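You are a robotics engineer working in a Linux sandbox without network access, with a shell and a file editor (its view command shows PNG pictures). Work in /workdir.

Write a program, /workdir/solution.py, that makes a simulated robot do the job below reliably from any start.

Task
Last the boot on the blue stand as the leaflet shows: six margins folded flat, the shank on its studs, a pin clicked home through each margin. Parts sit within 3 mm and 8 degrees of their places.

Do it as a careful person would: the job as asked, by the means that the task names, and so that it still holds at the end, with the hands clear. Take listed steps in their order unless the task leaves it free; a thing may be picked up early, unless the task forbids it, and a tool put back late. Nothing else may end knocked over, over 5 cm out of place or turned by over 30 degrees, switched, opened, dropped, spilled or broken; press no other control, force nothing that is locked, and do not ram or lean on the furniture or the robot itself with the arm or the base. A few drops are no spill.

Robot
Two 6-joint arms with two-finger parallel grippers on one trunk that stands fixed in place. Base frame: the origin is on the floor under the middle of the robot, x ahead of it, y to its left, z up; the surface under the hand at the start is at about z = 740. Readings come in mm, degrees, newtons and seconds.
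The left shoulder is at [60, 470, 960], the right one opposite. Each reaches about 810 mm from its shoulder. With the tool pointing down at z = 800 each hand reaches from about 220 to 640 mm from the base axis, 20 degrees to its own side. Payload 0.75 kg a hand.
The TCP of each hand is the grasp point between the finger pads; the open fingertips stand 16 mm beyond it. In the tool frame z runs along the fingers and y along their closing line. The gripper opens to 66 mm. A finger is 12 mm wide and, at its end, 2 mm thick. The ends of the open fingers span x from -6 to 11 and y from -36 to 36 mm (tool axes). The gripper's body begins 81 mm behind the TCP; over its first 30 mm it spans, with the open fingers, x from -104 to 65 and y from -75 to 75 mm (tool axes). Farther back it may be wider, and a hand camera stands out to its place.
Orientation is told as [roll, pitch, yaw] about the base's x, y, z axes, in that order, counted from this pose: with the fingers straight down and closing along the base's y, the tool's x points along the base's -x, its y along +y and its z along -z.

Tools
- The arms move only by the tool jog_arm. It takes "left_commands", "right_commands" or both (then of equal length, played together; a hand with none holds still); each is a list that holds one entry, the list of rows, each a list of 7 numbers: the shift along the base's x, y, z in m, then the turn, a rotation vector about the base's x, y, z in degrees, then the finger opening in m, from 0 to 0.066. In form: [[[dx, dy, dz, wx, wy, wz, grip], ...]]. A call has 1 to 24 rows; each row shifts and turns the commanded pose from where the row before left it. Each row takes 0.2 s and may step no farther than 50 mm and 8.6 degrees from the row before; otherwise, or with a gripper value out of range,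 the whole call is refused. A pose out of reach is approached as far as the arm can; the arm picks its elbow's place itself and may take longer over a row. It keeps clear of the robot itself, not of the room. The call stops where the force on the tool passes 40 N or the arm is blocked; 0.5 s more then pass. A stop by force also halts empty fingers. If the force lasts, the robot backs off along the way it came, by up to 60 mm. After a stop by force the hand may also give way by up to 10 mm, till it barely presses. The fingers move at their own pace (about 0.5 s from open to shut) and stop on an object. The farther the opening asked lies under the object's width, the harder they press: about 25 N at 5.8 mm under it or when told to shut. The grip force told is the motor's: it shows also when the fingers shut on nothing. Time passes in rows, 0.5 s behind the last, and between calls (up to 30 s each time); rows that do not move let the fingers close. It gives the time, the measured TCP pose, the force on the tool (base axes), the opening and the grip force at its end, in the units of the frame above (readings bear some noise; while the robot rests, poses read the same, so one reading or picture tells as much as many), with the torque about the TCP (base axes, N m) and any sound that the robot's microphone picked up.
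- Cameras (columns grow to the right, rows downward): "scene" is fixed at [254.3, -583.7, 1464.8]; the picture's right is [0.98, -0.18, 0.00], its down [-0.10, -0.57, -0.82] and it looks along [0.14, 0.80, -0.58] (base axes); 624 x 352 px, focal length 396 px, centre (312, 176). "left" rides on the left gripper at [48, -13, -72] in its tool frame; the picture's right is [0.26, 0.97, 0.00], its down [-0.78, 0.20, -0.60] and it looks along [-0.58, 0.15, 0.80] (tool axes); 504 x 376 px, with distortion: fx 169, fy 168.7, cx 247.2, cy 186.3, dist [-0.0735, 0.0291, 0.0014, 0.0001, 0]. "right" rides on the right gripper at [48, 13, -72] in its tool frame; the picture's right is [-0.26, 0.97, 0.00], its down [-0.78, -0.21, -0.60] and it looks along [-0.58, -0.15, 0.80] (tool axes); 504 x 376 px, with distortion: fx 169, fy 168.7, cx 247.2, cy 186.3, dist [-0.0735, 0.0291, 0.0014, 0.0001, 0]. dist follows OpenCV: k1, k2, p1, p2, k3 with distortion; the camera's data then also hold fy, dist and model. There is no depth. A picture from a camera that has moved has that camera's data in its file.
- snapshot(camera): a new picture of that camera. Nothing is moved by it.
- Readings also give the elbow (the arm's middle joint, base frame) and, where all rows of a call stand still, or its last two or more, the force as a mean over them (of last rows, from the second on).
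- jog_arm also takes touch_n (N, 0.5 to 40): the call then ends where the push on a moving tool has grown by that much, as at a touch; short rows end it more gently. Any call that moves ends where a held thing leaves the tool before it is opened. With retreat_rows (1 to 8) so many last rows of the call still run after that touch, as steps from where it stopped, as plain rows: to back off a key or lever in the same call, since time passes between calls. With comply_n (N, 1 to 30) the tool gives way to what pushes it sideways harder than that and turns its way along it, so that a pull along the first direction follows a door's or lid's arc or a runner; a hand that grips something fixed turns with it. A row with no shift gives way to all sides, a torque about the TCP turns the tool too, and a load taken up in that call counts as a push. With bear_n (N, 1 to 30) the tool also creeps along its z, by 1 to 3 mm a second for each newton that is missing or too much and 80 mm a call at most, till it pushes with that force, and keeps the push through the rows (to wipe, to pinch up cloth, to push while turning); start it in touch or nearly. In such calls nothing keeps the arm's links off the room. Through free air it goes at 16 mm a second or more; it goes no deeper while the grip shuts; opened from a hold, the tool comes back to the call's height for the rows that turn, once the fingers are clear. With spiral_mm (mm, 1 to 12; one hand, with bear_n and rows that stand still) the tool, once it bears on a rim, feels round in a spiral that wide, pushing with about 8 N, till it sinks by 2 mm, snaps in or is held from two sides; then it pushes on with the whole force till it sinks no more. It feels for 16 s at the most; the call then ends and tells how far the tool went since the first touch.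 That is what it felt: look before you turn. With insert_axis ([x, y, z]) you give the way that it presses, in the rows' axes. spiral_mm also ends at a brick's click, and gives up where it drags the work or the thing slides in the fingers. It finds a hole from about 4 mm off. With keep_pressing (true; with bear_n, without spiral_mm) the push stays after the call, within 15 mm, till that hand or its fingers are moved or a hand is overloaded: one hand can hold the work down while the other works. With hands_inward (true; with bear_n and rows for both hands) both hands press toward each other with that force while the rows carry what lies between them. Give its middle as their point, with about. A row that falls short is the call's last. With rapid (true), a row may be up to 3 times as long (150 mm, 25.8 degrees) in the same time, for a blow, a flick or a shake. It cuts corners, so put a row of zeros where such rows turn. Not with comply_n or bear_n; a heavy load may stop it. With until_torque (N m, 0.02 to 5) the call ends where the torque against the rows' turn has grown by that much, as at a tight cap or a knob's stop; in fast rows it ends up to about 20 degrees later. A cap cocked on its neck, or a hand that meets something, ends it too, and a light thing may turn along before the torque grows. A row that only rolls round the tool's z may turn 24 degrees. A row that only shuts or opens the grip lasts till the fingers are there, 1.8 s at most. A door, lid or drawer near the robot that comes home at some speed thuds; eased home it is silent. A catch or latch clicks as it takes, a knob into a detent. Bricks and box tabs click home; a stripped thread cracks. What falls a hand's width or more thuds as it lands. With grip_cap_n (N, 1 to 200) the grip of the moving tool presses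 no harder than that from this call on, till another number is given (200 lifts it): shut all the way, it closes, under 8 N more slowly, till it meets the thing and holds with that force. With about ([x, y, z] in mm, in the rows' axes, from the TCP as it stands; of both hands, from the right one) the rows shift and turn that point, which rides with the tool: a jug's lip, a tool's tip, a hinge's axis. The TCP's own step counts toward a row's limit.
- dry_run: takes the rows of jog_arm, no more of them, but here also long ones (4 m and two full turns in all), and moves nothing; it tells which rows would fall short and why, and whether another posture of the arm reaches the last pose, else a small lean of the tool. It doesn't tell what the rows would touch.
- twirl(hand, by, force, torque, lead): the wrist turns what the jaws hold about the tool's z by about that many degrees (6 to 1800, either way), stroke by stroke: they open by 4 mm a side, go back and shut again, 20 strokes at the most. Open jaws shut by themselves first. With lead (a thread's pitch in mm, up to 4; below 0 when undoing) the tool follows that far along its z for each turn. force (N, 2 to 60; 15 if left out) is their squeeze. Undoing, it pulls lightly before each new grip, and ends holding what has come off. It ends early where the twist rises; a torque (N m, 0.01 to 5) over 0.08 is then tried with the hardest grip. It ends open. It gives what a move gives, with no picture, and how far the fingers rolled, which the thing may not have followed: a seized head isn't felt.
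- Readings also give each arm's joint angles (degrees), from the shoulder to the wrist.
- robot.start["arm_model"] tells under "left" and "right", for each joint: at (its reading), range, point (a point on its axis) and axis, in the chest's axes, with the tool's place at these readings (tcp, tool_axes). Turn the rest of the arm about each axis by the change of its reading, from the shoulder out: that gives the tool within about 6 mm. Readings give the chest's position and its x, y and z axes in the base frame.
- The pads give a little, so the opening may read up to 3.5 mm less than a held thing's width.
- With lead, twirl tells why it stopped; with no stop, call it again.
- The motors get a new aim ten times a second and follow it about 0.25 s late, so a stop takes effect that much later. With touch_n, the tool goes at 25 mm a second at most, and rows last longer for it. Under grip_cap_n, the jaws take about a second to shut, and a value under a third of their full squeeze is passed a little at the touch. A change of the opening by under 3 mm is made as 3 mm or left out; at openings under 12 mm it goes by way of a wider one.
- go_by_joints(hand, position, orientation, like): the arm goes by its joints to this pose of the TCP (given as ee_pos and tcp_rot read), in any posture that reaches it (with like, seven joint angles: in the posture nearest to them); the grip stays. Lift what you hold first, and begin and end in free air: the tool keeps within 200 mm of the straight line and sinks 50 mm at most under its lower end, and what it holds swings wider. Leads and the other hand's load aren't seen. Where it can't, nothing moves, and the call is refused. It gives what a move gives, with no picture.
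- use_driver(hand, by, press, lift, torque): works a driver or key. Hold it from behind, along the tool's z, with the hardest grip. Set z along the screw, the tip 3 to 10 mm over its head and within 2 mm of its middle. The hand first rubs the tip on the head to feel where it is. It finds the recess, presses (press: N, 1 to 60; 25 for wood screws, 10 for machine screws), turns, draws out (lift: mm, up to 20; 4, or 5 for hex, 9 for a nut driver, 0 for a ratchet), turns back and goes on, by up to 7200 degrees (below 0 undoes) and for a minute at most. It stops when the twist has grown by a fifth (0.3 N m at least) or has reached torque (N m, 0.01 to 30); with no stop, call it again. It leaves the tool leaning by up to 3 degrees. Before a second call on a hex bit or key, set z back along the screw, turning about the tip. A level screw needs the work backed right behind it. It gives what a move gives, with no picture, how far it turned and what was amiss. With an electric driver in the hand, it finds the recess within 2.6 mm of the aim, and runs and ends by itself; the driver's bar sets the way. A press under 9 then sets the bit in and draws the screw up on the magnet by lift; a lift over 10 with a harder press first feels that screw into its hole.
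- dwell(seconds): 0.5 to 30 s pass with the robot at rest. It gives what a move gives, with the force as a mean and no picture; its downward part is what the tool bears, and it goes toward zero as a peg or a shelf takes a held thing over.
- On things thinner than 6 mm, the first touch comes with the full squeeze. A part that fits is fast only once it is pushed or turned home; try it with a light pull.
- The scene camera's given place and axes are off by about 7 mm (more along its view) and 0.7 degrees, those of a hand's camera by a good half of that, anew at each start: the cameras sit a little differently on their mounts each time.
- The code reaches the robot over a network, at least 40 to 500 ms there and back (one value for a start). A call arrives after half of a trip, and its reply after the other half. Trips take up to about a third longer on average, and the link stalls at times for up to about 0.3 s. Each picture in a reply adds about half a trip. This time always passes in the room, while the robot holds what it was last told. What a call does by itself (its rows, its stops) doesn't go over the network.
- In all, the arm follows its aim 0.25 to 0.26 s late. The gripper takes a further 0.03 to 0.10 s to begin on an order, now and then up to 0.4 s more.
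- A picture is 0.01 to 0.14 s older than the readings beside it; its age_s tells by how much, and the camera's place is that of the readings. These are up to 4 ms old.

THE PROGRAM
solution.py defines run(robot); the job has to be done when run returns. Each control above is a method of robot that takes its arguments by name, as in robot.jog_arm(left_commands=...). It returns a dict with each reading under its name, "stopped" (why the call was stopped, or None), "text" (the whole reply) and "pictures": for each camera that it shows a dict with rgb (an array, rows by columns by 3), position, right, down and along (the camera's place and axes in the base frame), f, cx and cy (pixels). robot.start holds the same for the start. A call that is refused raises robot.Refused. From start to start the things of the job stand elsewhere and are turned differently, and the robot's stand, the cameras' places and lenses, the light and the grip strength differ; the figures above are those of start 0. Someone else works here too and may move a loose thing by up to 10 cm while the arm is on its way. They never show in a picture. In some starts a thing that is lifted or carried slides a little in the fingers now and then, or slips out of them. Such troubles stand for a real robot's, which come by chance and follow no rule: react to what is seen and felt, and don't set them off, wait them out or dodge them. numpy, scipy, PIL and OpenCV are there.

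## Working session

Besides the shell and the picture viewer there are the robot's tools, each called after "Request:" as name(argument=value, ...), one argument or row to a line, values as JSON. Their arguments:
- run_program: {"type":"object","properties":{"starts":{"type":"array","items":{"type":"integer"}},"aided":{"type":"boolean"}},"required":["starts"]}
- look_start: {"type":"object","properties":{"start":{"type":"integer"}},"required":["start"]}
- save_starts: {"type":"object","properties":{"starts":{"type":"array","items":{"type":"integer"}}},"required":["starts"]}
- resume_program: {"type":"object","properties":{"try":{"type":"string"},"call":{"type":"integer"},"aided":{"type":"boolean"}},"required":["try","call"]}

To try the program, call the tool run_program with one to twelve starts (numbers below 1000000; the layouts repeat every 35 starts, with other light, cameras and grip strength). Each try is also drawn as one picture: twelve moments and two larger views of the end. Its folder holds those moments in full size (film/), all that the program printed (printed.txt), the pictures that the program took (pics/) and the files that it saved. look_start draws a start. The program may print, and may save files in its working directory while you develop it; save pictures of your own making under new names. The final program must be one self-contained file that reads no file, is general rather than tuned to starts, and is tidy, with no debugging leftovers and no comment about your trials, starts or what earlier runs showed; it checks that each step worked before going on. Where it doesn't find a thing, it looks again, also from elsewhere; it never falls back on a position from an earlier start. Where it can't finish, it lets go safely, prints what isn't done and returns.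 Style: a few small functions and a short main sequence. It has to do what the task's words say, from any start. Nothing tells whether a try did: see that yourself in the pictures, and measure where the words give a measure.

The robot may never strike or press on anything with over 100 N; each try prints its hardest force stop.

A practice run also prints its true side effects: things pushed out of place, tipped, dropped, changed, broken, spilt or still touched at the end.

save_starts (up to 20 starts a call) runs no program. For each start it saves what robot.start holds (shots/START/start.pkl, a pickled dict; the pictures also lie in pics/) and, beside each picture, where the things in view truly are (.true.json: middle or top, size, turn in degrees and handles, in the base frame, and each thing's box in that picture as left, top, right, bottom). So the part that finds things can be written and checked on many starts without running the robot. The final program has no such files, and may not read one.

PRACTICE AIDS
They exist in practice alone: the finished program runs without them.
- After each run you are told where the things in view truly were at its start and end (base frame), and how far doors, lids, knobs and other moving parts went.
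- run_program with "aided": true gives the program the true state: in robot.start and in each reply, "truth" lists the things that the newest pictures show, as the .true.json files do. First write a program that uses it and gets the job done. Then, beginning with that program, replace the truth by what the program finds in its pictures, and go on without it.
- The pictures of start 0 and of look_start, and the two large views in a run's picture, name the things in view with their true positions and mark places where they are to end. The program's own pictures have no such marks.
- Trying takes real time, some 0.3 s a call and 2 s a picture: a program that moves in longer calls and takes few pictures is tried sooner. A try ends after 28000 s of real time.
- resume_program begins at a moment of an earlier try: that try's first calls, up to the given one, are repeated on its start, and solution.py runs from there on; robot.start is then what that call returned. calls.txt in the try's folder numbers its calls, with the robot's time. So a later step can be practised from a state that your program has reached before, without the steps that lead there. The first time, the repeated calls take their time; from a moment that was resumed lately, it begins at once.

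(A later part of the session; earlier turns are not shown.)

View /workdir/runs/040_start1017/film.png

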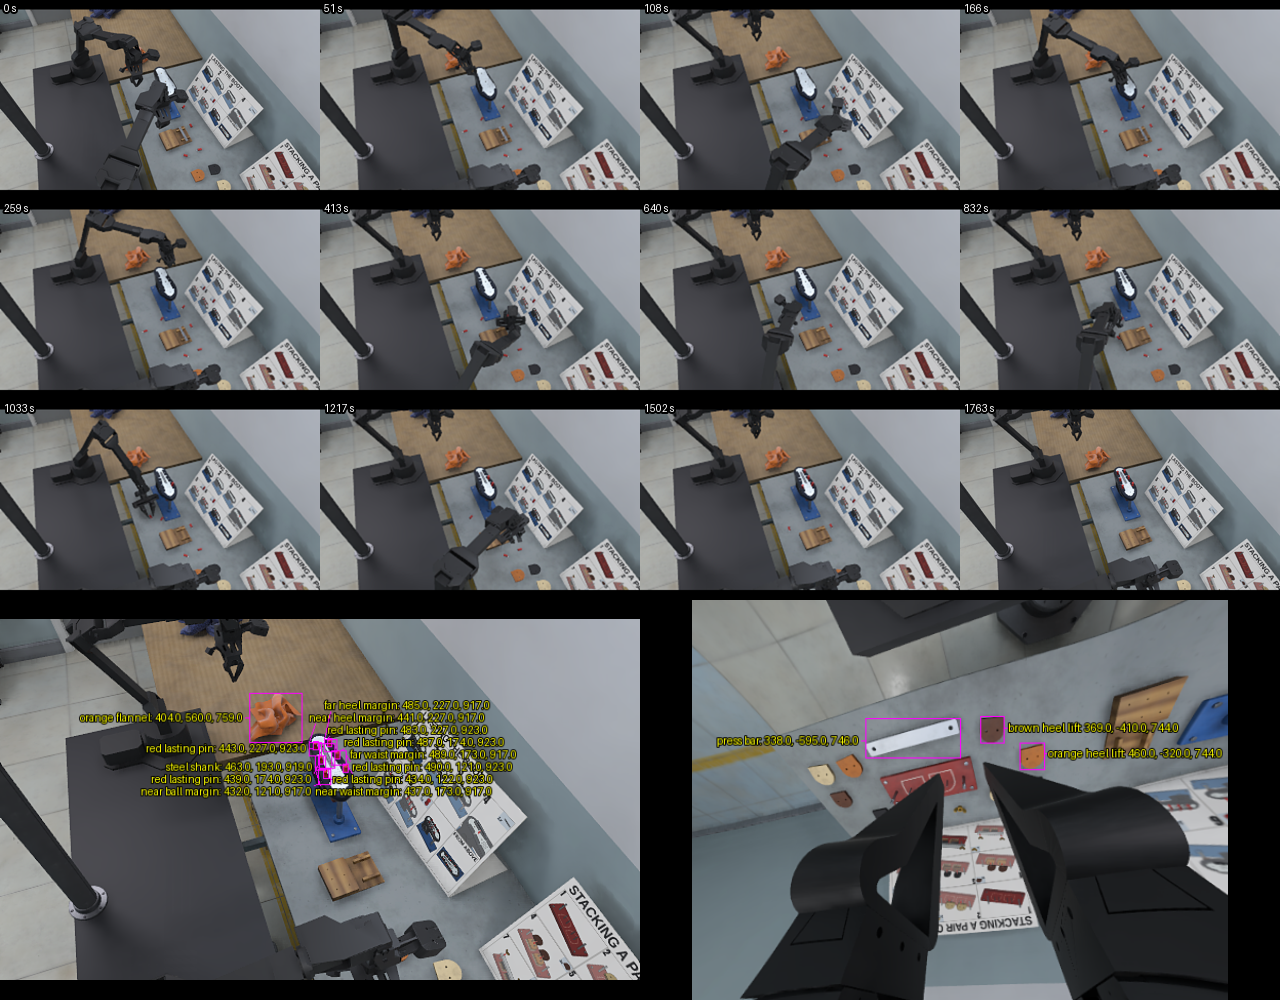

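Request:
run_program(
  starts=[1027,1028,1029,1030,1031,1032,1033,1034,1035,1036,1037,1038],
  aided=false,
)

```text
start 1027: the program ran to its end; ended at 1170 s after 659 calls; force stops 0; side effects: none; picture: runs/041_start1027/film.png
truly, at the start (base frame, mm): steel shank middle [443.0, -20.0, 762.0], turned -90.0 degrees; red lasting pin middle [289.0, 163.0, 746.0], turned 158.0 degrees; red lasting pin middle [514.0, -17.0, 746.0], turned 94.0 degrees; red lasting pin middle [301.0, -75.0, 746.0], turned -44.0 degrees; red lasting pin middle [288.0, 69.0, 746.0], turned 20.0 degrees; red lasting pin middle [418.0, 38.0, 747.0], turned 110.0 degrees; red lasting pin middle [318.0, -177.0, 746.0], turned -125.0 degrees; near ball margin middle [374.0, 171.0, 926.0], turned to 77.9 degrees (shut 0.0, open 80.0); near waist margin middle [380.0, 224.0, 926.0], turned to 75.9 degrees (shut 0.0, open 80.0); far ball margin middle [450.0, 171.0, 926.0], turned to 76.6 degrees (shut 0.0, open 80.0); near heel margin middle [384.0, 277.0, 926.0], turned to 77.1 degrees (shut 0.0, open 80.0); far waist margin middle [446.0, 224.0, 926.0], turned to 74.1 degrees (shut 0.0, open 80.0); far heel margin middle [442.0, 277.0, 926.0], turned to 74.5 degrees (shut 0.0, open 80.0); pin block middle [398.0, -20.0, 750.0], turned -90.0 degrees; orange heel lift middle [410.0, -270.0, 744.0], turned -88.0 degrees; brown heel lift middle [319.0, -360.0, 744.0], turned -100.0 degrees
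truly, at the end (base frame, mm): steel shank middle [414.0, 244.0, 919.0], turned 90.0 degrees; red lasting pin middle [437.0, 225.0, 923.0], turned 135.0 degrees; red lasting pin middle [393.0, 277.0, 923.0], turned 100.0 degrees; red lasting pin middle [433.0, 277.0, 923.0], turned 33.0 degrees; red lasting pin middle [440.0, 171.0, 923.0], turned 103.0 degrees; red lasting pin middle [389.0, 224.0, 923.0], turned 61.0 degrees; red lasting pin middle [384.0, 171.0, 923.0], turned 123.0 degrees; near heel margin middle [391.0, 277.0, 917.0], turned to -0.0 degrees (shut 0.0, open 80.0); far heel margin middle [435.0, 277.0, 917.0], turned to -0.0 degrees (shut 0.0, open 80.0); near waist margin middle [387.0, 223.0, 917.0], turned to -0.0 degrees (shut 0.0, open 80.0); press bar middle [288.0, -545.0, 746.0], turned -90.0 degrees; far waist margin middle [439.0, 223.0, 917.0], turned to -0.0 degrees (shut 0.0, open 80.0); brown heel lift middle [319.0, -360.0, 744.0], turned -100.0 degrees; near ball margin middle [382.0, 171.0, 917.0], turned to -0.0 degrees (shut 0.0, open 80.0); far ball margin middle [443.0, 171.0, 917.0], turned to -0.0 degrees (shut 0.0, open 80.0); orange heel lift middle [410.0, -270.0, 744.0], turned -88.0 degrees
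truly, parts that move: near ball margin turns from 0 (shut) to 80 (open) degrees: 77.9 at the start, -0 to 77.9 on the way, -0 at the end; near waist margin turns from 0 (shut) to 80 (open) degrees: 75.9 at the start, -0 to 75.9 on the way, -0 at the end; far ball margin turns from 0 (shut) to 80 (open) degrees: 76.6 at the start, -0 to 76.6 on the way, -0 at the end; near heel margin turns from 0 (shut) to 80 (open) degrees: 77.1 at the start, -0 to 77.1 on the way, -0 at the end; far waist margin turns from 0 (shut) to 80 (open) degrees: 74.1 at the start, -0 to 74.1 on the way, -0 at the end; far heel margin turns from 0 (shut) to 80 (open) degrees: 74.5 at the start, -0 to 74.5 on the way, -0 at the end
set_pin, attempt 1: a pin is not plain to see

start 1028: the program ran to its end; ended at 1673 s after 850 calls; force stops 0; side effects: none; picture: runs/041_start1028/film.png
truly, at the start (base frame, mm): steel shank middle [443.0, 30.0, 762.0], turned -90.0 degrees; red lasting pin middle [265.0, 95.0, 746.0], turned 114.0 degrees; red lasting pin middle [281.0, 214.0, 746.0], turned 103.0 degrees; red lasting pin middle [302.0, 140.0, 746.0], turned -18.0 degrees; red lasting pin middle [363.0, -125.0, 746.0], turned 73.0 degrees; red lasting pin middle [487.0, -93.0, 746.0], turned 105.0 degrees; red lasting pin middle [536.0, 67.0, 746.0], turned 6.0 degrees; near ball margin middle [374.0, 221.0, 926.0], turned to 77.9 degrees (shut 0.0, open 80.0); near waist margin middle [380.0, 274.0, 926.0], turned to 75.9 degrees (shut 0.0, open 80.0); near heel margin middle [384.0, 327.0, 926.0], turned to 77.1 degrees (shut 0.0, open 80.0); far ball margin middle [450.0, 221.0, 926.0], turned to 76.6 degrees (shut 0.0, open 80.0); far waist margin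 middle [446.0, 274.0, 926.0], turned to 74.1 degrees (shut 0.0, open 80.0); far heel margin middle [442.0, 327.0, 926.0], turned to 74.5 degrees (shut 0.0, open 80.0); pin block middle [398.0, 30.0, 750.0], turned -90.0 degrees; orange heel lift middle [410.0, -220.0, 744.0], turned -88.0 degrees; brown heel lift middle [319.0, -310.0, 744.0], turned -100.0 degrees
truly, at the end (base frame, mm): steel shank middle [414.0, 294.0, 919.0], turned 90.0 degrees; red lasting pin middle [440.0, 221.0, 923.0], turned 99.0 degrees; red lasting pin middle [437.0, 274.0, 923.0], turned 85.0 degrees; red lasting pin middle [433.0, 327.0, 923.0], turned 100.0 degrees; red lasting pin middle [389.0, 274.0, 923.0], turned 83.0 degrees; red lasting pin middle [393.0, 327.0, 925.0], turned 89.0 degrees; red lasting pin middle [384.0, 221.0, 923.0], turned 101.0 degrees; near heel margin middle [391.0, 327.0, 917.0], turned to -0.0 degrees (shut 0.0, open 80.0); far heel margin middle [436.0, 327.0, 917.0], turned to -0.0 degrees (shut 0.0, open 80.0); near waist margin middle [387.0, 273.0, 917.0], turned to -0.0 degrees (shut 0.0, open 80.0); far waist margin middle [439.0, 273.0, 917.0], turned to -0.0 degrees (shut 0.0, open 80.0); near ball margin middle [382.0, 221.0, 917.0], turned to -0.0 degrees (shut 0.0, open 80.0); far ball margin middle [443.0, 221.0, 917.0], turned to -0.0 degrees (shut 0.0, open 80.0); press bar middle [288.0, -495.0, 746.0], turned -90.0 degrees; brown heel lift middle [319.0, -310.0, 744.0], turned -100.0 degrees; orange heel lift middle [319.0, -680.0, 744.0], turned -83.0 degrees
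truly, parts that move: near ball margin turns from 0 (shut) to 80 (open) degrees: 77.9 at the start, -0 to 77.9 on the way, -0 at the end; near waist margin turns from 0 (shut) to 80 (open) degrees: 75.9 at the start, -0 to 75.9 on the way, -0 at the end; near heel margin turns from 0 (shut) to 80 (open) degrees: 77.1 at the start, -0 to 77.1 on the way, -0 at the end; far ball margin turns from 0 (shut) to 80 (open) degrees: 76.6 at the start, -0 to 76.6 on the way, -0 at the end; far waist margin turns from 0 (shut) to 80 (open) degrees: 74.1 at the start, -0 to 74.1 on the way, -0 at the end; far heel margin turns from 0 (shut) to 80 (open) degrees: 74.5 at the start, -0 to 74.5 on the way, -0 at the end
set_pin, attempt 1: the pin does not stand in its hole

start 1029: the program ran to its end; ended at 1199 s after 612 calls; force stops 0; side effects: none; picture: runs/041_start1029/film.png
truly, at the start (base frame, mm): steel shank middle [455.0, -21.0, 762.0], turned -89.0 degrees; red lasting pin middle [377.0, 66.0, 750.0], turned -67.0 degrees; red lasting pin middle [254.0, -23.0, 746.0], turned -87.0 degrees; red lasting pin middle [293.0, 144.0, 746.0], turned 48.0 degrees; red lasting pin middle [311.0, -116.0, 746.0], turned -155.0 degrees; near ball margin middle [374.0, 171.0, 926.0], turned to 77.9 degrees (shut 0.0, open 80.0); near waist margin middle [380.0, 224.0, 926.0], turned to 75.9 degrees (shut 0.0, open 80.0); near heel margin middle [384.0, 277.0, 926.0], turned to 77.1 degrees (shut 0.0, open 80.0); far waist margin middle [446.0, 224.0, 926.0], turned to 74.1 degrees (shut 0.0, open 80.0); far ball margin middle [450.0, 171.0, 926.0], turned to 76.6 degrees (shut 0.0, open 80.0); far heel margin middle [442.0, 277.0, 926.0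], turned to 74.5 degrees (shut 0.0, open 80.0); pin block middle [410.0, -21.0, 750.0], turned -89.0 degrees; orange heel lift middle [410.0, -270.0, 744.0], turned -88.0 degrees; brown heel lift middle [319.0, -360.0, 744.0], turned -100.0 degrees; black top piece middle [498.0, -270.0, 744.0], turned -98.0 degrees
truly, at the end (base frame, mm): steel shank middle [414.0, 243.0, 919.0], turned 90.0 degrees; red lasting pin middle [384.0, 171.0, 923.0], turned 75.0 degrees; red lasting pin middle [393.0, 277.0, 923.0], turned 57.0 degrees; red lasting pin middle [440.0, 171.0, 923.0], turned 100.0 degrees; red lasting pin middle [433.0, 277.0, 923.0], turned 106.0 degrees; red lasting pin middle [437.0, 224.0, 923.0], turned 149.0 degrees; red lasting pin middle [389.0, 224.0, 923.0], turned 100.0 degrees; near heel margin middle [391.0, 277.0, 917.0], turned to -0.0 degrees (shut 0.0, open 80.0); far heel margin middle [435.0, 277.0, 917.0], turned to -0.0 degrees (shut 0.0, open 80.0); near waist margin middle [387.0, 223.0, 917.0], turned to -0.0 degrees (shut 0.0, open 80.0); far waist margin middle [439.0, 223.0, 917.0], turned to -0.0 degrees (shut 0.0, open 80.0); press bar middle [288.0, -545.0, 746.0], turned -90.0 degrees; brown heel lift middle [319.0, -360.0, 744.0], turned -100.0 degrees; near ball margin middle [382.0, 171.0, 917.0], turned to -0.0 degrees (shut 0.0, open 80.0); orange flannel middle [354.0, 609.0, 759.0], its own corners [[269.0, 605.0, 741.0], [362.0, 541.0, 742.0], [458.0, 608.0, 742.0], [292.0, 697.0, 745.0]], 30% lying open; far ball margin middle [443.0, 171.0, 917.0], turned to -0.0 degrees (shut 0.0, open 80.0)
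truly, parts that move: near ball margin turns from 0 (shut) to 80 (open) degrees: 77.9 at the start, -0 to 77.9 on the way, -0 at the end; near waist margin turns from 0 (shut) to 80 (open) degrees: 75.9 at the start, -0 to 75.9 on the way, -0 at the end; near heel margin turns from 0 (shut) to 80 (open) degrees: 77.1 at the start, -0 to 77.1 on the way, -0 at the end; far waist margin turns from 0 (shut) to 80 (open) degrees: 74.1 at the start, -0 to 74.1 on the way, -0 at the end; far ball margin turns from 0 (shut) to 80 (open) degrees: 76.6 at the start, -0 to 76.6 on the way, -0 at the end; far heel margin turns from 0 (shut) to 80 (open) degrees: 74.5 at the start, -0 to 74.5 on the way, -0 at the end

start 1030: the program ran to its end; ended at 1338 s after 620 calls; force stops 0; side effects: none; picture: runs/041_start1030/film.png
truly, at the start (base frame, mm): steel shank middle [469.0, -16.0, 762.0], turned -89.0 degrees; red lasting pin middle [434.0, -166.0, 746.0], turned -65.0 degrees; red lasting pin middle [534.0, -54.0, 746.0], turned 65.0 degrees; red lasting pin middle [547.0, -157.0, 746.0], turned 55.0 degrees; red lasting pin middle [537.0, 45.0, 746.0], turned 14.0 degrees; red lasting pin middle [364.0, 161.0, 746.0], turned -122.0 degrees; red lasting pin middle [547.0, 9.0, 746.0], turned 22.0 degrees; near ball margin middle [424.0, 171.0, 926.0], turned to 77.9 degrees (shut 0.0, open 80.0); near waist margin middle [430.0, 224.0, 926.0], turned to 75.9 degrees (shut 0.0, open 80.0); near heel margin middle [434.0, 277.0, 926.0], turned to 77.1 degrees (shut 0.0, open 80.0); far ball margin middle [500.0, 171.0, 926.0], turned to 76.6 degrees (shut 0.0, open 80.0); far waist margin middle [496.0, 224.0, 926.0], turned to 74.1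 degrees (shut 0.0, open 80.0); far heel margin middle [492.0, 277.0, 926.0], turned to 74.5 degrees (shut 0.0, open 80.0); pin block middle [424.0, -17.0, 750.0], turned -89.0 degrees; orange heel lift middle [460.0, -270.0, 744.0], turned -88.0 degrees; brown heel lift middle [369.0, -360.0, 744.0], turned -100.0 degrees
truly, at the end (base frame, mm): steel shank middle [463.0, 243.0, 919.0], turned -90.0 degrees; red lasting pin middle [434.0, 171.0, 923.0], turned 78.0 degrees; red lasting pin middle [439.0, 224.0, 923.0], turned 122.0 degrees; red lasting pin middle [443.0, 276.0, 923.0], turned 103.0 degrees; red lasting pin middle [487.0, 224.0, 923.0], turned 121.0 degrees; red lasting pin middle [483.0, 277.0, 923.0], turned 79.0 degrees; red lasting pin middle [490.0, 171.0, 923.0], turned 146.0 degrees; near heel margin middle [441.0, 277.0, 917.0], turned to -0.0 degrees (shut 0.0, open 80.0); far heel margin middle [485.0, 277.0, 917.0], turned to -0.0 degrees (shut 0.0, open 80.0); press bar middle [338.0, -545.0, 746.0], turned -90.0 degrees; near waist margin middle [437.0, 223.0, 917.0], turned to -0.0 degrees (shut 0.0, open 80.0); brown heel lift middle [369.0, -360.0, 744.0], turned -100.0 degrees; orange flannel middle [404.0, 609.0, 759.0], its own corners [[319.0, 605.0, 741.0], [412.0, 541.0, 742.0], [508.0, 608.0, 742.0], [342.0, 697.0, 745.0]], 30% lying open; far waist margin middle [489.0, 223.0, 917.0], turned to -0.0 degrees (shut 0.0, open 80.0); near ball margin middle [432.0, 171.0, 917.0], turned to -0.0 degrees (shut 0.0, open 80.0); far ball margin middle [493.0, 171.0, 917.0], turned to -0.0 degrees (shut 0.0, open 80.0)
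truly, parts that move: near ball margin turns from 0 (shut) to 80 (open) degrees: 77.9 at the start, -0 to 77.9 on the way, -0 at the end; near waist margin turns from 0 (shut) to 80 (open) degrees: 75.9 at the start, -0 to 75.9 on the way, -0 at the end; near heel margin turns from 0 (shut) to 80 (open) degrees: 77.1 at the start, -0 to 77.1 on the way, -0 at the end; far ball margin turns from 0 (shut) to 80 (open) degrees: 76.6 at the start, -0 to 76.6 on the way, -0 at the end; far waist margin turns from 0 (shut) to 80 (open) degrees: 74.1 at the start, -0 to 74.1 on the way, -0 at the end; far heel margin turns from 0 (shut) to 80 (open) degrees: 74.5 at the start, -0 to 74.5 on the way, -0 at the end

start 1031: the program ran to its end; ended at 1564 s after 934 calls; force stops 4, the hardest at 40 N; side effects: none; picture: runs/041_start1031/film.png
truly, at the start (base frame, mm): steel shank middle [478.0, 6.0, 762.0], turned -91.0 degrees; red lasting pin middle [418.0, -135.0, 746.0], turned 178.0 degrees; red lasting pin middle [285.0, -35.0, 746.0], turned -175.0 degrees; red lasting pin middle [295.0, 2.0, 746.0], turned 151.0 degrees; red lasting pin middle [392.0, -85.0, 746.0], turned 134.0 degrees; red lasting pin middle [256.0, 185.0, 746.0], turned 82.0 degrees; red lasting pin middle [332.0, -146.0, 746.0], turned -107.0 degrees; near ball margin middle [374.0, 171.0, 926.0], turned to 77.9 degrees (shut 0.0, open 80.0); near waist margin middle [380.0, 224.0, 926.0], turned to 75.9 degrees (shut 0.0, open 80.0); far ball margin middle [450.0, 171.0, 926.0], turned to 76.6 degrees (shut 0.0, open 80.0); near heel margin middle [384.0, 277.0, 926.0], turned to 77.1 degrees (shut 0.0, open 80.0); far waist margin middle [446.0, 224.0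, 926.0], turned to 74.1 degrees (shut 0.0, open 80.0); far heel margin middle [442.0, 277.0, 926.0], turned to 74.5 degrees (shut 0.0, open 80.0); pin block middle [433.0, 7.0, 750.0], turned -91.0 degrees; orange heel lift middle [410.0, -270.0, 744.0], turned -88.0 degrees; brown heel lift middle [319.0, -360.0, 744.0], turned -100.0 degrees
truly, at the end (base frame, mm): steel shank middle [413.0, 244.0, 919.0], turned 90.0 degrees; red lasting pin middle [393.0, 276.0, 923.0], turned 79.0 degrees; red lasting pin middle [437.0, 224.0, 923.0], turned 92.0 degrees; red lasting pin middle [433.0, 277.0, 923.0], turned 131.0 degrees; red lasting pin middle [389.0, 224.0, 923.0], turned 55.0 degrees; red lasting pin middle [440.0, 171.0, 923.0], turned 77.0 degrees; red lasting pin middle [383.0, 171.0, 924.0], turned 133.0 degrees; near heel margin middle [391.0, 277.0, 917.0], turned to -0.0 degrees (shut 0.0, open 80.0); far heel margin middle [435.0, 277.0, 917.0], turned to -0.0 degrees (shut 0.0, open 80.0); near waist margin middle [387.0, 223.0, 917.0], turned to -0.0 degrees (shut 0.0, open 80.0); far waist margin middle [439.0, 223.0, 917.0], turned to -0.0 degrees (shut 0.0, open 80.0); near ball margin middle [382.0, 171.0, 917.0], turned to -0.0 degrees (shut 0.0, open 80.0); press bar middle [288.0, -545.0, 746.0], turned -90.0 degrees; brown heel lift middle [319.0, -360.0, 744.0], turned -100.0 degrees; far ball margin middle [443.0, 171.0, 917.0], turned to -0.0 degrees (shut 0.0, open 80.0); orange heel lift middle [410.0, -270.0, 744.0], turned -88.0 degrees
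truly, parts that move: near ball margin turns from 0 (shut) to 80 (open) degrees: 77.9 at the start, -0 to 77.9 on the way, -0 at the end; near waist margin turns from 0 (shut) to 80 (open) degrees: 75.9 at the start, -0 to 75.9 on the way, -0 at the end; far ball margin turns from 0 (shut) to 80 (open) degrees: 76.6 at the start, -0 to 76.6 on the way, -0 at the end; near heel margin turns from 0 (shut) to 80 (open) degrees: 77.1 at the start, -0 to 77.1 on the way, -0 at the end; far waist margin turns from 0 (shut) to 80 (open) degrees: 74.1 at the start, 0 to 74.1 on the way, -0 at the end; far heel margin turns from 0 (shut) to 80 (open) degrees: 74.5 at the start, -0 to 74.5 on the way, -0 at the end
set_pin, attempt 1: the pin is not where it was
set_pin, attempt 1: the pin has not clicked
set_pin, attempt 2: the pin has not clicked
set_pin, attempt 3: the pin has not clicked
set_pin, attempt 4: the pin has not clicked

start 1032: the program ran to its end; ended at 1676 s after 891 calls; force stops 0; side effects: none; picture: runs/041_start1032/film.png
truly, at the start (base frame, mm): steel shank middle [543.0, -20.0, 762.0], turned -90.0 degrees; red lasting pin middle [356.0, 180.0, 746.0], turned -88.0 degrees; red lasting pin middle [583.0, 60.0, 746.0], turned -174.0 degrees; red lasting pin middle [496.0, -178.0, 746.0], turned -78.0 degrees; red lasting pin middle [509.0, -60.0, 752.0], turned 171.0 degrees; red lasting pin middle [492.0, 10.0, 764.0], turned 173.0 degrees; red lasting pin middle [467.0, -123.0, 746.0], turned 179.0 degrees; near ball margin middle [474.0, 171.0, 926.0], turned to 77.9 degrees (shut 0.0, open 80.0); near waist margin middle [480.0, 224.0, 926.0], turned to 75.9 degrees (shut 0.0, open 80.0); near heel margin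 middle [484.0, 277.0, 926.0], turned to 77.1 degrees (shut 0.0, open 80.0); far ball margin middle [550.0, 171.0, 926.0], turned to 76.6 degrees (shut 0.0, open 80.0); far waist margin middle [546.0, 224.0, 926.0], turned to 74.1 degrees (shut 0.0, open 80.0); far heel margin middle [542.0, 277.0, 926.0], turned to 74.5 degrees (shut 0.0, open 80.0); pin block middle [498.0, -20.0, 750.0], turned -90.0 degrees; orange heel lift middle [510.0, -270.0, 744.0], turned -88.0 degrees
truly, at the end (base frame, mm): steel shank middle [513.0, 244.0, 919.0], turned 90.0 degrees; red lasting pin middle [541.0, 171.0, 923.0], turned 92.0 degrees; red lasting pin middle [537.0, 224.0, 923.0], turned 31.0 degrees; red lasting pin middle [484.0, 171.0, 923.0], turned 87.0 degrees; red lasting pin middle [489.0, 224.0, 923.0], turned 101.0 degrees; red lasting pin middle [493.0, 277.0, 923.0], turned 102.0 degrees; red lasting pin middle [533.0, 276.0, 923.0], turned 124.0 degrees; near heel margin middle [491.0, 277.0, 917.0], turned to -0.0 degrees (shut 0.0, open 80.0); press bar middle [388.0, -545.0, 746.0], turned -90.0 degrees; brown heel lift middle [419.0, -360.0, 744.0], turned -100.0 degrees; far heel margin middle [535.0, 277.0, 917.0], turned to -0.0 degrees (shut 0.0, open 80.0); near waist margin middle [487.0, 223.0, 918.0], turned to 0.0 degrees (shut 0.0, open 80.0); far waist margin middle [539.0, 223.0, 917.0], turned to -0.0 degrees (shut 0.0, open 80.0); near ball margin middle [482.0, 171.0, 917.0], turned to -0.0 degrees (shut 0.0, open 80.0); orange heel lift middle [419.0, -730.0, 744.0], turned -83.0 degrees; orange heel lift middle [510.0, -270.0, 744.0], turned -88.0 degrees
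truly, parts that move: near ball margin turns from 0 (shut) to 80 (open) degrees: 77.9 at the start, -0 to 77.9 on the way, -0 at the end; near waist margin turns from 0 (shut) to 80 (open) degrees: 75.9 at the start, -0 to 75.9 on the way, 0 at the end; near heel margin turns from 0 (shut) to 80 (open) degrees: 77.1 at the start, -0 to 77.1 on the way, -0 at the end; far ball margin turns from 0 (shut) to 80 (open) degrees: 76.6 at the start, -0 to 76.6 on the way, -0 at the end; far waist margin turns from 0 (shut) to 80 (open) degrees: 74.1 at the start, -0 to 74.1 on the way, -0 at the end; far heel margin turns from 0 (shut) to 80 (open) degrees: 74.5 at the start, -0 to 74.5 on the way, -0 at the end
set_pin, attempt 1: the pin is not where it was

start 1033: the program ran to its end; ended at 1297 s after 710 calls; force stops 0; side effects: none; picture: runs/041_start1033/film.png
truly, at the start (base frame, mm): steel shank middle [493.0, -70.0, 762.0], turned -90.0 degrees; red lasting pin middle [561.0, -187.0, 746.0], turned -151.0 degrees; red lasting pin middle [500.0, -169.0, 746.0], turned 62.0 degrees; red lasting pin middle [300.0, 41.0, 746.0], turned -180.0 degrees; red lasting pin middle [348.0, 60.0, 746.0], turned -13.0 degrees; red lasting pin middle [337.0, -53.0, 746.0], turned 63.0 degrees; near ball margin middle [424.0, 121.0, 926.0], turned to 77.9 degrees (shut 0.0, open 80.0); near waist margin middle [430.0, 174.0, 926.0], turned to 75.9 degrees (shut 0.0, open 80.0); near heel margin middle [434.0, 227.0, 926.0], turned to 77.1 degrees (shut 0.0, open 80.0); far ball margin middle [500.0, 121.0, 926.0], turned to 76.6 degrees (shut 0.0, open 80.0); far waist margin middle [496.0, 174.0, 926.0], turned to 74.1 degrees (shut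 0.0, open 80.0); far heel margin middle [492.0, 227.0, 926.0], turned to 74.5 degrees (shut 0.0, open 80.0); pin block middle [448.0, -70.0, 750.0], turned -90.0 degrees; orange heel lift middle [460.0, -320.0, 744.0], turned -88.0 degrees; brown heel lift middle [369.0, -410.0, 744.0], turned -100.0 degrees
truly, at the end (base frame, mm): steel shank middle [463.0, 194.0, 919.0], turned 90.0 degrees; red lasting pin middle [443.0, 227.0, 923.0], turned 76.0 degrees; red lasting pin middle [439.0, 174.0, 923.0], turned 81.0 degrees; red lasting pin middle [487.0, 174.0, 923.0], turned -11.0 degrees; red lasting pin middle [490.0, 122.0, 923.0], turned 105.0 degrees; red lasting pin middle [434.0, 121.0, 923.0], turned 59.0 degrees; red lasting pin middle [483.0, 227.0, 923.0], turned 61.0 degrees; near heel margin middle [441.0, 227.0, 917.0], turned to -0.0 degrees (shut 0.0, open 80.0); far heel margin middle [485.0, 227.0, 917.0], turned to -0.0 degrees (shut 0.0, open 80.0); brown heel lift middle [369.0, -410.0, 744.0], turned -100.0 degrees; near waist margin middle [437.0, 173.0, 917.0], turned to -0.0 degrees (shut 0.0, open 80.0); press bar middle [338.0, -595.0, 746.0], turned -90.0 degrees; far waist margin middle [489.0, 173.0, 917.0], turned to -0.0 degrees (shut 0.0, open 80.0); near ball margin middle [432.0, 121.0, 917.0], turned to -0.0 degrees (shut 0.0, open 80.0); orange heel lift middle [460.0, -320.0, 744.0], turned -88.0 degrees; far ball margin middle [493.0, 121.0, 917.0], turned to -0.0 degrees (shut 0.0, open 80.0)
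truly, parts that move: near ball margin turns from 0 (shut) to 80 (open) degrees: 77.9 at the start, -0 to 77.9 on the way, -0 at the end; near waist margin turns from 0 (shut) to 80 (open) degrees: 75.9 at the start, -0 to 75.9 on the way, -0 at the end; near heel margin turns from 0 (shut) to 80 (open) degrees: 77.1 at the start, -0 to 77.1 on the way, -0 at the end; far ball margin turns from 0 (shut) to 80 (open) degrees: 76.6 at the start, -0 to 76.6 on the way, -0 at the end; far waist margin turns from 0 (shut) to 80 (open) degrees: 74.1 at the start, -0 to 74.1 on the way, -0 at the end; far heel margin turns from 0 (shut) to 80 (open) degrees: 74.5 at the start, -0 to 74.5 on the way, -0 at the end

start 1034: the program ran to its end; ended at 1831 s after 1022 calls; force stops 0; side effects: none; picture: runs/041_start1034/film.png
truly, at the start (base frame, mm): steel shank middle [547.0, -5.0, 762.0], turned -83.0 degrees; red lasting pin middle [384.0, -32.0, 746.0], turned 30.0 degrees; red lasting pin middle [455.0, -128.0, 746.0], turned -17.0 degrees; red lasting pin middle [644.0, 73.0, 746.0], turned 100.0 degrees; red lasting pin middle [364.0, 5.0, 746.0], turned -5.0 degrees; red lasting pin middle [510.0, 22.0, 752.0], turned 15.0 degrees; red lasting pin middle [350.0, 205.0, 746.0], turned -112.0 degrees; near heel margin middle [484.0, 277.0, 926.0], turned to 77.1 degrees (shut 0.0, open 80.0); near waist margin middle [480.0, 224.0, 926.0], turned to 75.9 degrees (shut 0.0, open 80.0); near ball margin middle [474.0, 171.0, 926.0], turned to 77.9 degrees (shut 0.0, open 80.0); far heel margin middle [542.0, 277.0, 926.0], turned to 74.5 degrees (shut 0.0, open 80.0); far waist margin middle [546.0, 224.0, 926.0], turned to 74.1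 degrees (shut 0.0, open 80.0); far ball margin middle [550.0, 171.0, 926.0], turned to 76.6 degrees (shut 0.0, open 80.0); pin block middle [502.0, -10.0, 750.0], turned -83.0 degrees; orange heel lift middle [510.0, -270.0, 744.0], turned -88.0 degrees
truly, at the end (base frame, mm): steel shank middle [513.0, 243.0, 919.0], turned 91.0 degrees; red lasting pin middle [484.0, 171.0, 923.0], turned 99.0 degrees; red lasting pin middle [540.0, 171.0, 923.0], turned 90.0 degrees; near heel margin middle [491.0, 277.0, 917.0], turned to -0.0 degrees (shut 0.0, open 80.0); press bar middle [388.0, -545.0, 746.0], turned -90.0 degrees; far heel margin middle [535.0, 277.0, 917.0], turned to -0.0 degrees (shut 0.0, open 80.0); brown heel lift middle [419.0, -360.0, 744.0], turned -100.0 degrees; near ball margin middle [482.0, 171.0, 917.0], turned to -0.0 degrees (shut 0.0, open 80.0); orange flannel middle [454.0, 609.0, 759.0], its own corners [[369.0, 605.0, 741.0], [462.0, 541.0, 742.0], [558.0, 608.0, 742.0], [392.0, 697.0, 745.0]], 30% lying open; orange heel lift middle [419.0, -730.0, 744.0], turned -83.0 degrees; orange heel lift middle [510.0, -270.0, 744.0], turned -88.0 degrees
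truly, parts that move: near heel margin turns from 0 (shut) to 80 (open) degrees: 77.1 at the start, -0 to 77.1 on the way, -0 at the end; near waist margin turns from 0 (shut) to 80 (open) degrees: 75.9 at the start, -0 to 75.9 on the way, -0 at the end; near ball margin turns from 0 (shut) to 80 (open) degrees: 77.9 at the start, -0 to 77.9 on the way, -0 at the end; far heel margin turns from 0 (shut) to 80 (open) degrees: 74.5 at the start, -0 to 74.5 on the way, -0 at the end; far waist margin turns from 0 (shut) to 80 (open) degrees: 74.1 at the start, -0 to 74.1 on the way, -0 at the end; far ball margin turns from 0 (shut) to 80 (open) degrees: 76.6 at the start, -0 to 76.6 on the way, -0 at the end

start 1035: the program ran to its end; ended at 1069 s after 605 calls; force stops 0; side effects: none; picture: runs/041_start1035/film.png
truly, at the start (base frame, mm): steel shank middle [493.0, -70.0, 762.0], turned -90.0 degrees; red lasting pin middle [312.0, -218.0, 746.0], turned -108.0 degrees; red lasting pin middle [330.0, -36.0, 746.0], turned -3.0 degrees; red lasting pin middle [343.0, 11.0, 746.0], turned -79.0 degrees; red lasting pin middle [471.0, -198.0, 746.0], turned 80.0 degrees; red lasting pin middle [300.0, -151.0, 746.0], turned -41.0 degrees; near ball margin middle [424.0, 121.0, 926.0], turned to 77.9 degrees (shut 0.0, open 80.0); near waist margin middle [430.0, 174.0, 926.0], turned to 75.9 degrees (shut 0.0, open 80.0); near heel margin middle [434.0, 227.0, 926.0], turned to 77.1 degrees (shut 0.0, open 80.0); far ball margin middle [500.0, 121.0, 926.0], turned to 76.6 degrees (shut 0.0, open 80.0); far waist margin middle [496.0, 174.0, 926.0], turned to 74.1 degrees (shut 0.0, open 80.0); far heel margin middle [492.0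, 227.0, 926.0], turned to 74.5 degrees (shut 0.0, open 80.0); pin block middle [448.0, -70.0, 750.0], turned -90.0 degrees; orange heel lift middle [460.0, -320.0, 744.0], turned -88.0 degrees; brown heel lift middle [369.0, -410.0, 744.0], turned -100.0 degrees
truly, at the end (base frame, mm): steel shank middle [464.0, 193.0, 919.0], turned 90.0 degrees; red lasting pin middle [487.0, 174.0, 923.0], turned 102.0 degrees; red lasting pin middle [439.0, 174.0, 923.0], turned 120.0 degrees; red lasting pin middle [483.0, 227.0, 923.0], turned 92.0 degrees; red lasting pin middle [434.0, 122.0, 923.0], turned 78.0 degrees; red lasting pin middle [443.0, 227.0, 923.0], turned 54.0 degrees; red lasting pin middle [490.0, 122.0, 923.0], turned 55.0 degrees; near heel margin middle [441.0, 227.0, 917.0], turned to -0.0 degrees (shut 0.0, open 80.0); orange flannel middle [404.0, 560.0, 759.0], its own corners [[318.0, 555.0, 741.0], [412.0, 491.0, 742.0], [508.0, 558.0, 742.0], [341.0, 647.0, 745.0]], 30% lying open; far heel margin middle [485.0, 227.0, 917.0], turned to -0.0 degrees (shut 0.0, open 80.0); brown heel lift middle [369.0, -410.0, 744.0], turned -100.0 degrees; near waist margin middle [437.0, 173.0, 917.0], turned to -0.0 degrees (shut 0.0, open 80.0); press bar middle [338.0, -595.0, 746.0], turned -90.0 degrees; far waist margin middle [489.0, 173.0, 917.0], turned to -0.0 degrees (shut 0.0, open 80.0); near ball margin middle [432.0, 121.0, 917.0], turned to -0.0 degrees (shut 0.0, open 80.0); orange heel lift middle [460.0, -320.0, 744.0], turned -88.0 degrees
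truly, parts that move: near ball margin turns from 0 (shut) to 80 (open) degrees: 77.9 at the start, -0 to 77.9 on the way, -0 at the end; near waist margin turns from 0 (shut) to 80 (open) degrees: 75.9 at the start, -0 to 75.9 on the way, -0 at the end; near heel margin turns from 0 (shut) to 80 (open) degrees: 77.1 at the start, -0 to 77.1 on the way, -0 at the end; far ball margin turns from 0 (shut) to 80 (open) degrees: 76.6 at the start, -0 to 76.6 on the way, -0 at the end; far waist margin turns from 0 (shut) to 80 (open) degrees: 74.1 at the start, -0 to 74.1 on the way, -0 at the end; far heel margin turns from 0 (shut) to 80 (open) degrees: 74.5 at the start, -0 to 74.5 on the way, -0 at the end

start 1036: the program ran to its end; ended at 962 s after 516 calls; force stops 0; side effects: none; picture: runs/041_start1036/film.png
truly, at the start (base frame, mm): steel shank middle [443.0, 80.0, 762.0], turned -90.0 degrees; red lasting pin middle [466.0, -50.0, 746.0], turned 123.0 degrees; red lasting pin middle [271.0, 30.0, 746.0], turned -81.0 degrees; red lasting pin middle [326.0, 216.0, 746.0], turned -178.0 degrees; red lasting pin middle [265.0, 216.0, 746.0], turned -160.0 degrees; red lasting pin middle [450.0, -3.0, 746.0], turned 20.0 degrees; red lasting pin middle [415.0, -51.0, 746.0], turned -112.0 degrees; near ball margin middle [374.0, 271.0, 926.0], turned to 77.9 degrees (shut 0.0, open 80.0); near waist margin middle [380.0, 324.0, 926.0], turned to 75.9 degrees (shut 0.0, open 80.0); near heel margin middle [384.0, 377.0, 926.0], turned to 77.1 degrees (shut 0.0, open 80.0); far ball margin middle [450.0, 271.0, 926.0], turned to 76.6 degrees (shut 0.0, open 80.0); far waist margin middle [446.0, 324.0, 926.0], turned to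 74.1 degrees (shut 0.0, open 80.0); far heel margin middle [442.0, 377.0, 926.0], turned to 74.5 degrees (shut 0.0, open 80.0); press bar middle [288.0, -445.0, 746.0], turned -90.0 degrees; brass wing nut middle [528.0, -385.0, 750.0], turned -110.0 degrees; orange heel lift middle [320.0, -630.0, 744.0], turned -83.0 degrees
truly, at the end (base frame, mm): steel shank middle [413.0, 343.0, 919.0], turned 90.0 degrees; red lasting pin middle [393.0, 377.0, 923.0], turned 83.0 degrees; red lasting pin middle [437.0, 324.0, 923.0], turned 81.0 degrees; red lasting pin middle [433.0, 377.0, 923.0], turned 103.0 degrees; red lasting pin middle [440.0, 271.0, 923.0], turned 100.0 degrees; red lasting pin middle [389.0, 324.0, 923.0], turned 106.0 degrees; red lasting pin middle [384.0, 271.0, 923.0], turned 98.0 degrees; near heel margin middle [391.0, 377.0, 917.0], turned to -0.0 degrees (shut 0.0, open 80.0); far heel margin middle [435.0, 377.0, 917.0], turned to -0.0 degrees (shut 0.0, open 80.0); near waist margin middle [387.0, 323.0, 917.0], turned to -0.0 degrees (shut 0.0, open 80.0); far waist margin middle [439.0, 323.0, 917.0], turned to -0.0 degrees (shut 0.0, open 80.0); near ball margin middle [382.0, 271.0, 917.0], turned to -0.0 degrees (shut 0.0, open 80.0); far ball margin middle [443.0, 271.0, 917.0], turned to -0.0 degrees (shut 0.0, open 80.0); press bar middle [288.0, -445.0, 746.0], turned -90.0 degrees; orange heel lift middle [320.0, -630.0, 744.0], turned -83.0 degrees; orange flannel middle [354.0, 710.0, 759.0], its own corners [[268.0, 705.0, 741.0], [362.0, 641.0, 742.0], [458.0, 708.0, 742.0], [291.0, 797.0, 745.0]], 30% lying open
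truly, parts that move: near ball margin turns from 0 (shut) to 80 (open) degrees: 77.9 at the start, -0 to 77.9 on the way, -0 at the end; near waist margin turns from 0 (shut) to 80 (open) degrees: 75.9 at the start, -0 to 75.9 on the way, -0 at the end; near heel margin turns from 0 (shut) to 80 (open) degrees: 77.1 at the start, -0 to 77.1 on the way, -0 at the end; far ball margin turns from 0 (shut) to 80 (open) degrees: 76.6 at the start, -0 to 76.6 on the way, -0 at the end; far waist margin turns from 0 (shut) to 80 (open) degrees: 74.1 at the start, -0 to 74.1 on the way, -0 at the end; far heel margin turns from 0 (shut) to 80 (open) degrees: 74.5 at the start, -0 to 74.5 on the way, -0 at the end

start 1037: the program ran to its end; ended at 1023 s after 581 calls; force stops 0; side effects: none; picture: runs/041_start1037/film.png
truly, at the start (base frame, mm): steel shank middle [443.0, -20.0, 762.0], turned -90.0 degrees; red lasting pin middle [328.0, 175.0, 746.0], turned 153.0 degrees; red lasting pin middle [534.0, -42.0, 746.0], turned -12.0 degrees; red lasting pin middle [330.0, -134.0, 746.0], turned 121.0 degrees; red lasting pin middle [273.0, -54.0, 746.0], turned -108.0 degrees; near ball margin middle [374.0, 171.0, 926.0], turned to 77.9 degrees (shut 0.0, open 80.0); near waist margin middle [380.0, 224.0, 926.0], turned to 75.9 degrees (shut 0.0, open 80.0); near heel margin middle [384.0, 277.0, 926.0], turned to 77.1 degrees (shut 0.0, open 80.0); far ball margin middle [450.0, 171.0, 926.0], turned to 76.6 degrees (shut 0.0, open 80.0); far waist margin middle [446.0, 224.0, 926.0], turned to 74.1 degrees (shut 0.0, open 80.0); far heel margin middle [442.0, 277.0, 926.0], turned to 74.5 degrees (shut 0.0, open 80.0); pin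 block middle [398.0, -20.0, 750.0], turned -90.0 degrees; orange heel lift middle [410.0, -270.0, 744.0], turned -88.0 degrees
truly, at the end (base frame, mm): steel shank middle [413.0, 243.0, 919.0], turned 89.0 degrees; red lasting pin middle [440.0, 171.0, 923.0], turned 127.0 degrees; red lasting pin middle [389.0, 225.0, 923.0], turned 128.0 degrees; red lasting pin middle [393.0, 277.0, 923.0], turned 76.0 degrees; red lasting pin middle [384.0, 171.0, 923.0], turned 105.0 degrees; red lasting pin middle [437.0, 224.0, 923.0], turned 89.0 degrees; red lasting pin middle [433.0, 277.0, 923.0], turned 98.0 degrees; near heel margin middle [391.0, 277.0, 917.0], turned to -0.0 degrees (shut 0.0, open 80.0); far heel margin middle [435.0, 277.0, 917.0], turned to -0.0 degrees (shut 0.0, open 80.0); near waist margin middle [387.0, 223.0, 917.0], turned to -0.0 degrees (shut 0.0, open 80.0); press bar middle [288.0, -545.0, 746.0], turned -90.0 degrees; far waist margin middle [439.0, 223.0, 917.0], turned to -0.0 degrees (shut 0.0, open 80.0); brown heel lift middle [319.0, -360.0, 744.0], turned -100.0 degrees; orange flannel middle [354.0, 610.0, 759.0], its own corners [[268.0, 605.0, 741.0], [362.0, 541.0, 742.0], [458.0, 608.0, 742.0], [291.0, 697.0, 745.0]], 30% lying open; near ball margin middle [382.0, 171.0, 917.0], turned to -0.0 degrees (shut 0.0, open 80.0); far ball margin middle [443.0, 171.0, 917.0], turned to -0.0 degrees (shut 0.0, open 80.0)
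truly, parts that move: near ball margin turns from 0 (shut) to 80 (open) degrees: 77.9 at the start, -0 to 77.9 on the way, -0 at the end; near waist margin turns from 0 (shut) to 80 (open) degrees: 75.9 at the start, -0 to 75.9 on the way, -0 at the end; near heel margin turns from 0 (shut) to 80 (open) degrees: 77.1 at the start, -0 to 77.1 on the way, -0 at the end; far ball margin turns from 0 (shut) to 80 (open) degrees: 76.6 at the start, -0 to 76.6 on the way, -0 at the end; far waist margin turns from 0 (shut) to 80 (open) degrees: 74.1 at the start, -0 to 74.1 on the way, -0 at the end; far heel margin turns from 0 (shut) to 80 (open) degrees: 74.5 at the start, -0 to 74.5 on the way, -0 at the end

start 1038: the program ran to its end; ended at 1193 s after 586 calls; force stops 0; side effects: none; picture: runs/041_start1038/film.png
truly, at the start (base frame, mm): steel shank middle [543.0, -20.0, 762.0], turned -90.0 degrees; red lasting pin middle [387.0, 13.0, 746.0], turned 1.0 degrees; red lasting pin middle [521.0, -109.0, 746.0], turned 15.0 degrees; red lasting pin middle [392.0, 125.0, 746.0], turned 16.0 degrees; red lasting pin middle [344.0, -113.0, 746.0], turned 21.0 degrees; red lasting pin middle [505.0, 8.0, 752.0], turned -174.0 degrees; red lasting pin middle [411.0, -110.0, 746.0], turned -161.0 degrees; near ball margin middle [474.0, 171.0, 926.0], turned to 77.9 degrees (shut 0.0, open 80.0); near waist margin middle [480.0, 224.0, 926.0], turned to 75.9 degrees (shut 0.0, open 80.0); near heel margin middle [484.0, 277.0, 926.0], turned to 77.1 degrees (shut 0.0, open 80.0); far ball margin middle [550.0, 171.0, 926.0], turned to 76.6 degrees (shut 0.0, open 80.0); far waist margin middle [546.0, 224.0, 926.0], turned to 74.1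 degrees (shut 0.0, open 80.0); far heel margin middle [542.0, 277.0, 926.0], turned to 74.5 degrees (shut 0.0, open 80.0); pin block middle [498.0, -20.0, 750.0], turned -90.0 degrees; orange heel lift middle [510.0, -270.0, 744.0], turned -88.0 degrees; brown heel lift middle [419.0, -360.0, 744.0], turned -100.0 degrees
truly, at the end (base frame, mm): steel shank middle [513.0, 243.0, 919.0], turned 90.0 degrees; red lasting pin middle [537.0, 224.0, 923.0], turned 96.0 degrees; red lasting pin middle [489.0, 224.0, 923.0], turned 81.0 degrees; red lasting pin middle [533.0, 277.0, 923.0], turned 91.0 degrees; red lasting pin middle [540.0, 172.0, 923.0], turned 99.0 degrees; red lasting pin middle [493.0, 277.0, 923.0], turned 90.0 degrees; red lasting pin middle [484.0, 171.0, 923.0], turned 103.0 degrees; near heel margin middle [491.0, 277.0, 917.0], turned to -0.0 degrees (shut 0.0, open 80.0); far heel margin middle [535.0, 277.0, 917.0], turned to -0.0 degrees (shut 0.0, open 80.0); near waist margin middle [487.0, 223.0, 917.0], turned to -0.0 degrees (shut 0.0, open 80.0); orange flannel middle [454.0, 609.0, 759.0], its own corners [[369.0, 605.0, 741.0], [462.0, 541.0, 742.0], [558.0, 608.0, 742.0], [392.0, 697.0, 745.0]], 30% lying open; press bar middle [388.0, -545.0, 746.0], turned -90.0 degrees; far waist margin middle [539.0, 223.0, 917.0], turned to -0.0 degrees (shut 0.0, open 80.0); near ball margin middle [482.0, 171.0, 917.0], turned to -0.0 degrees (shut 0.0, open 80.0); brown heel lift middle [419.0, -360.0, 744.0], turned -100.0 degrees; far ball margin middle [543.0, 171.0, 917.0], turned to -0.0 degrees (shut 0.0, open 80.0)
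truly, parts that move: near ball margin turns from 0 (shut) to 80 (open) degrees: 77.9 at the start, -0 to 77.9 on the way, -0 at the end; near waist margin turns from 0 (shut) to 80 (open) degrees: 75.9 at the start, -0 to 75.9 on the way, -0 at the end; near heel margin turns from 0 (shut) to 80 (open) degrees: 77.1 at the start, -0 to 77.1 on the way, -0 at the end; far ball margin turns from 0 (shut) to 80 (open) degrees: 76.6 at the start, -0 to 76.6 on the way, -0 at the end; far waist margin turns from 0 (shut) to 80 (open) degrees: 74.1 at the start, -0 to 74.1 on the way, -0 at the end; far heel margin turns from 0 (shut) to 80 (open) degrees: 74.5 at the start, -0 to 74.5 on the way, -0 at the end
```

```bash
cd /workdir && for s in 041_start1028 041_start1031 041_start1034 040_start1016; do echo "== $s"; ls runs/$s; cat runs/$s/printed.txt; grep -n -i "snap\b\|heard\|stopp" runs/$s/calls.txt | grep -v snapshot | head -40; done; head -5 runs/041_start1028/calls.txt
```

```text
== 041_start1028
calls.txt
film
film.png
pics
printed.txt
solution.py
set_pin, attempt 1: the pin does not stand in its hole
== 041_start1031
calls.txt
film
film.png
pics
printed.txt
solution.py
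set_pin, attempt 1: the pin is not where it was
set_pin, attempt 1: the pin has not clicked
set_pin, attempt 2: the pin has not clicked
set_pin, attempt 3: the pin has not clicked
set_pin, attempt 4: the pin has not clicked
== 041_start1034
calls.txt
film
film.png
pics
printed.txt
solution.py
== 040_start1016
calls.txt
film
film.png
pics
printed.txt
solution.py
1 4.4 s jog_arm
2 7.2 s jog_arm
3 7.6 s snapshot
4 12.2 s jog_arm
5 12.7 s snapshot
```

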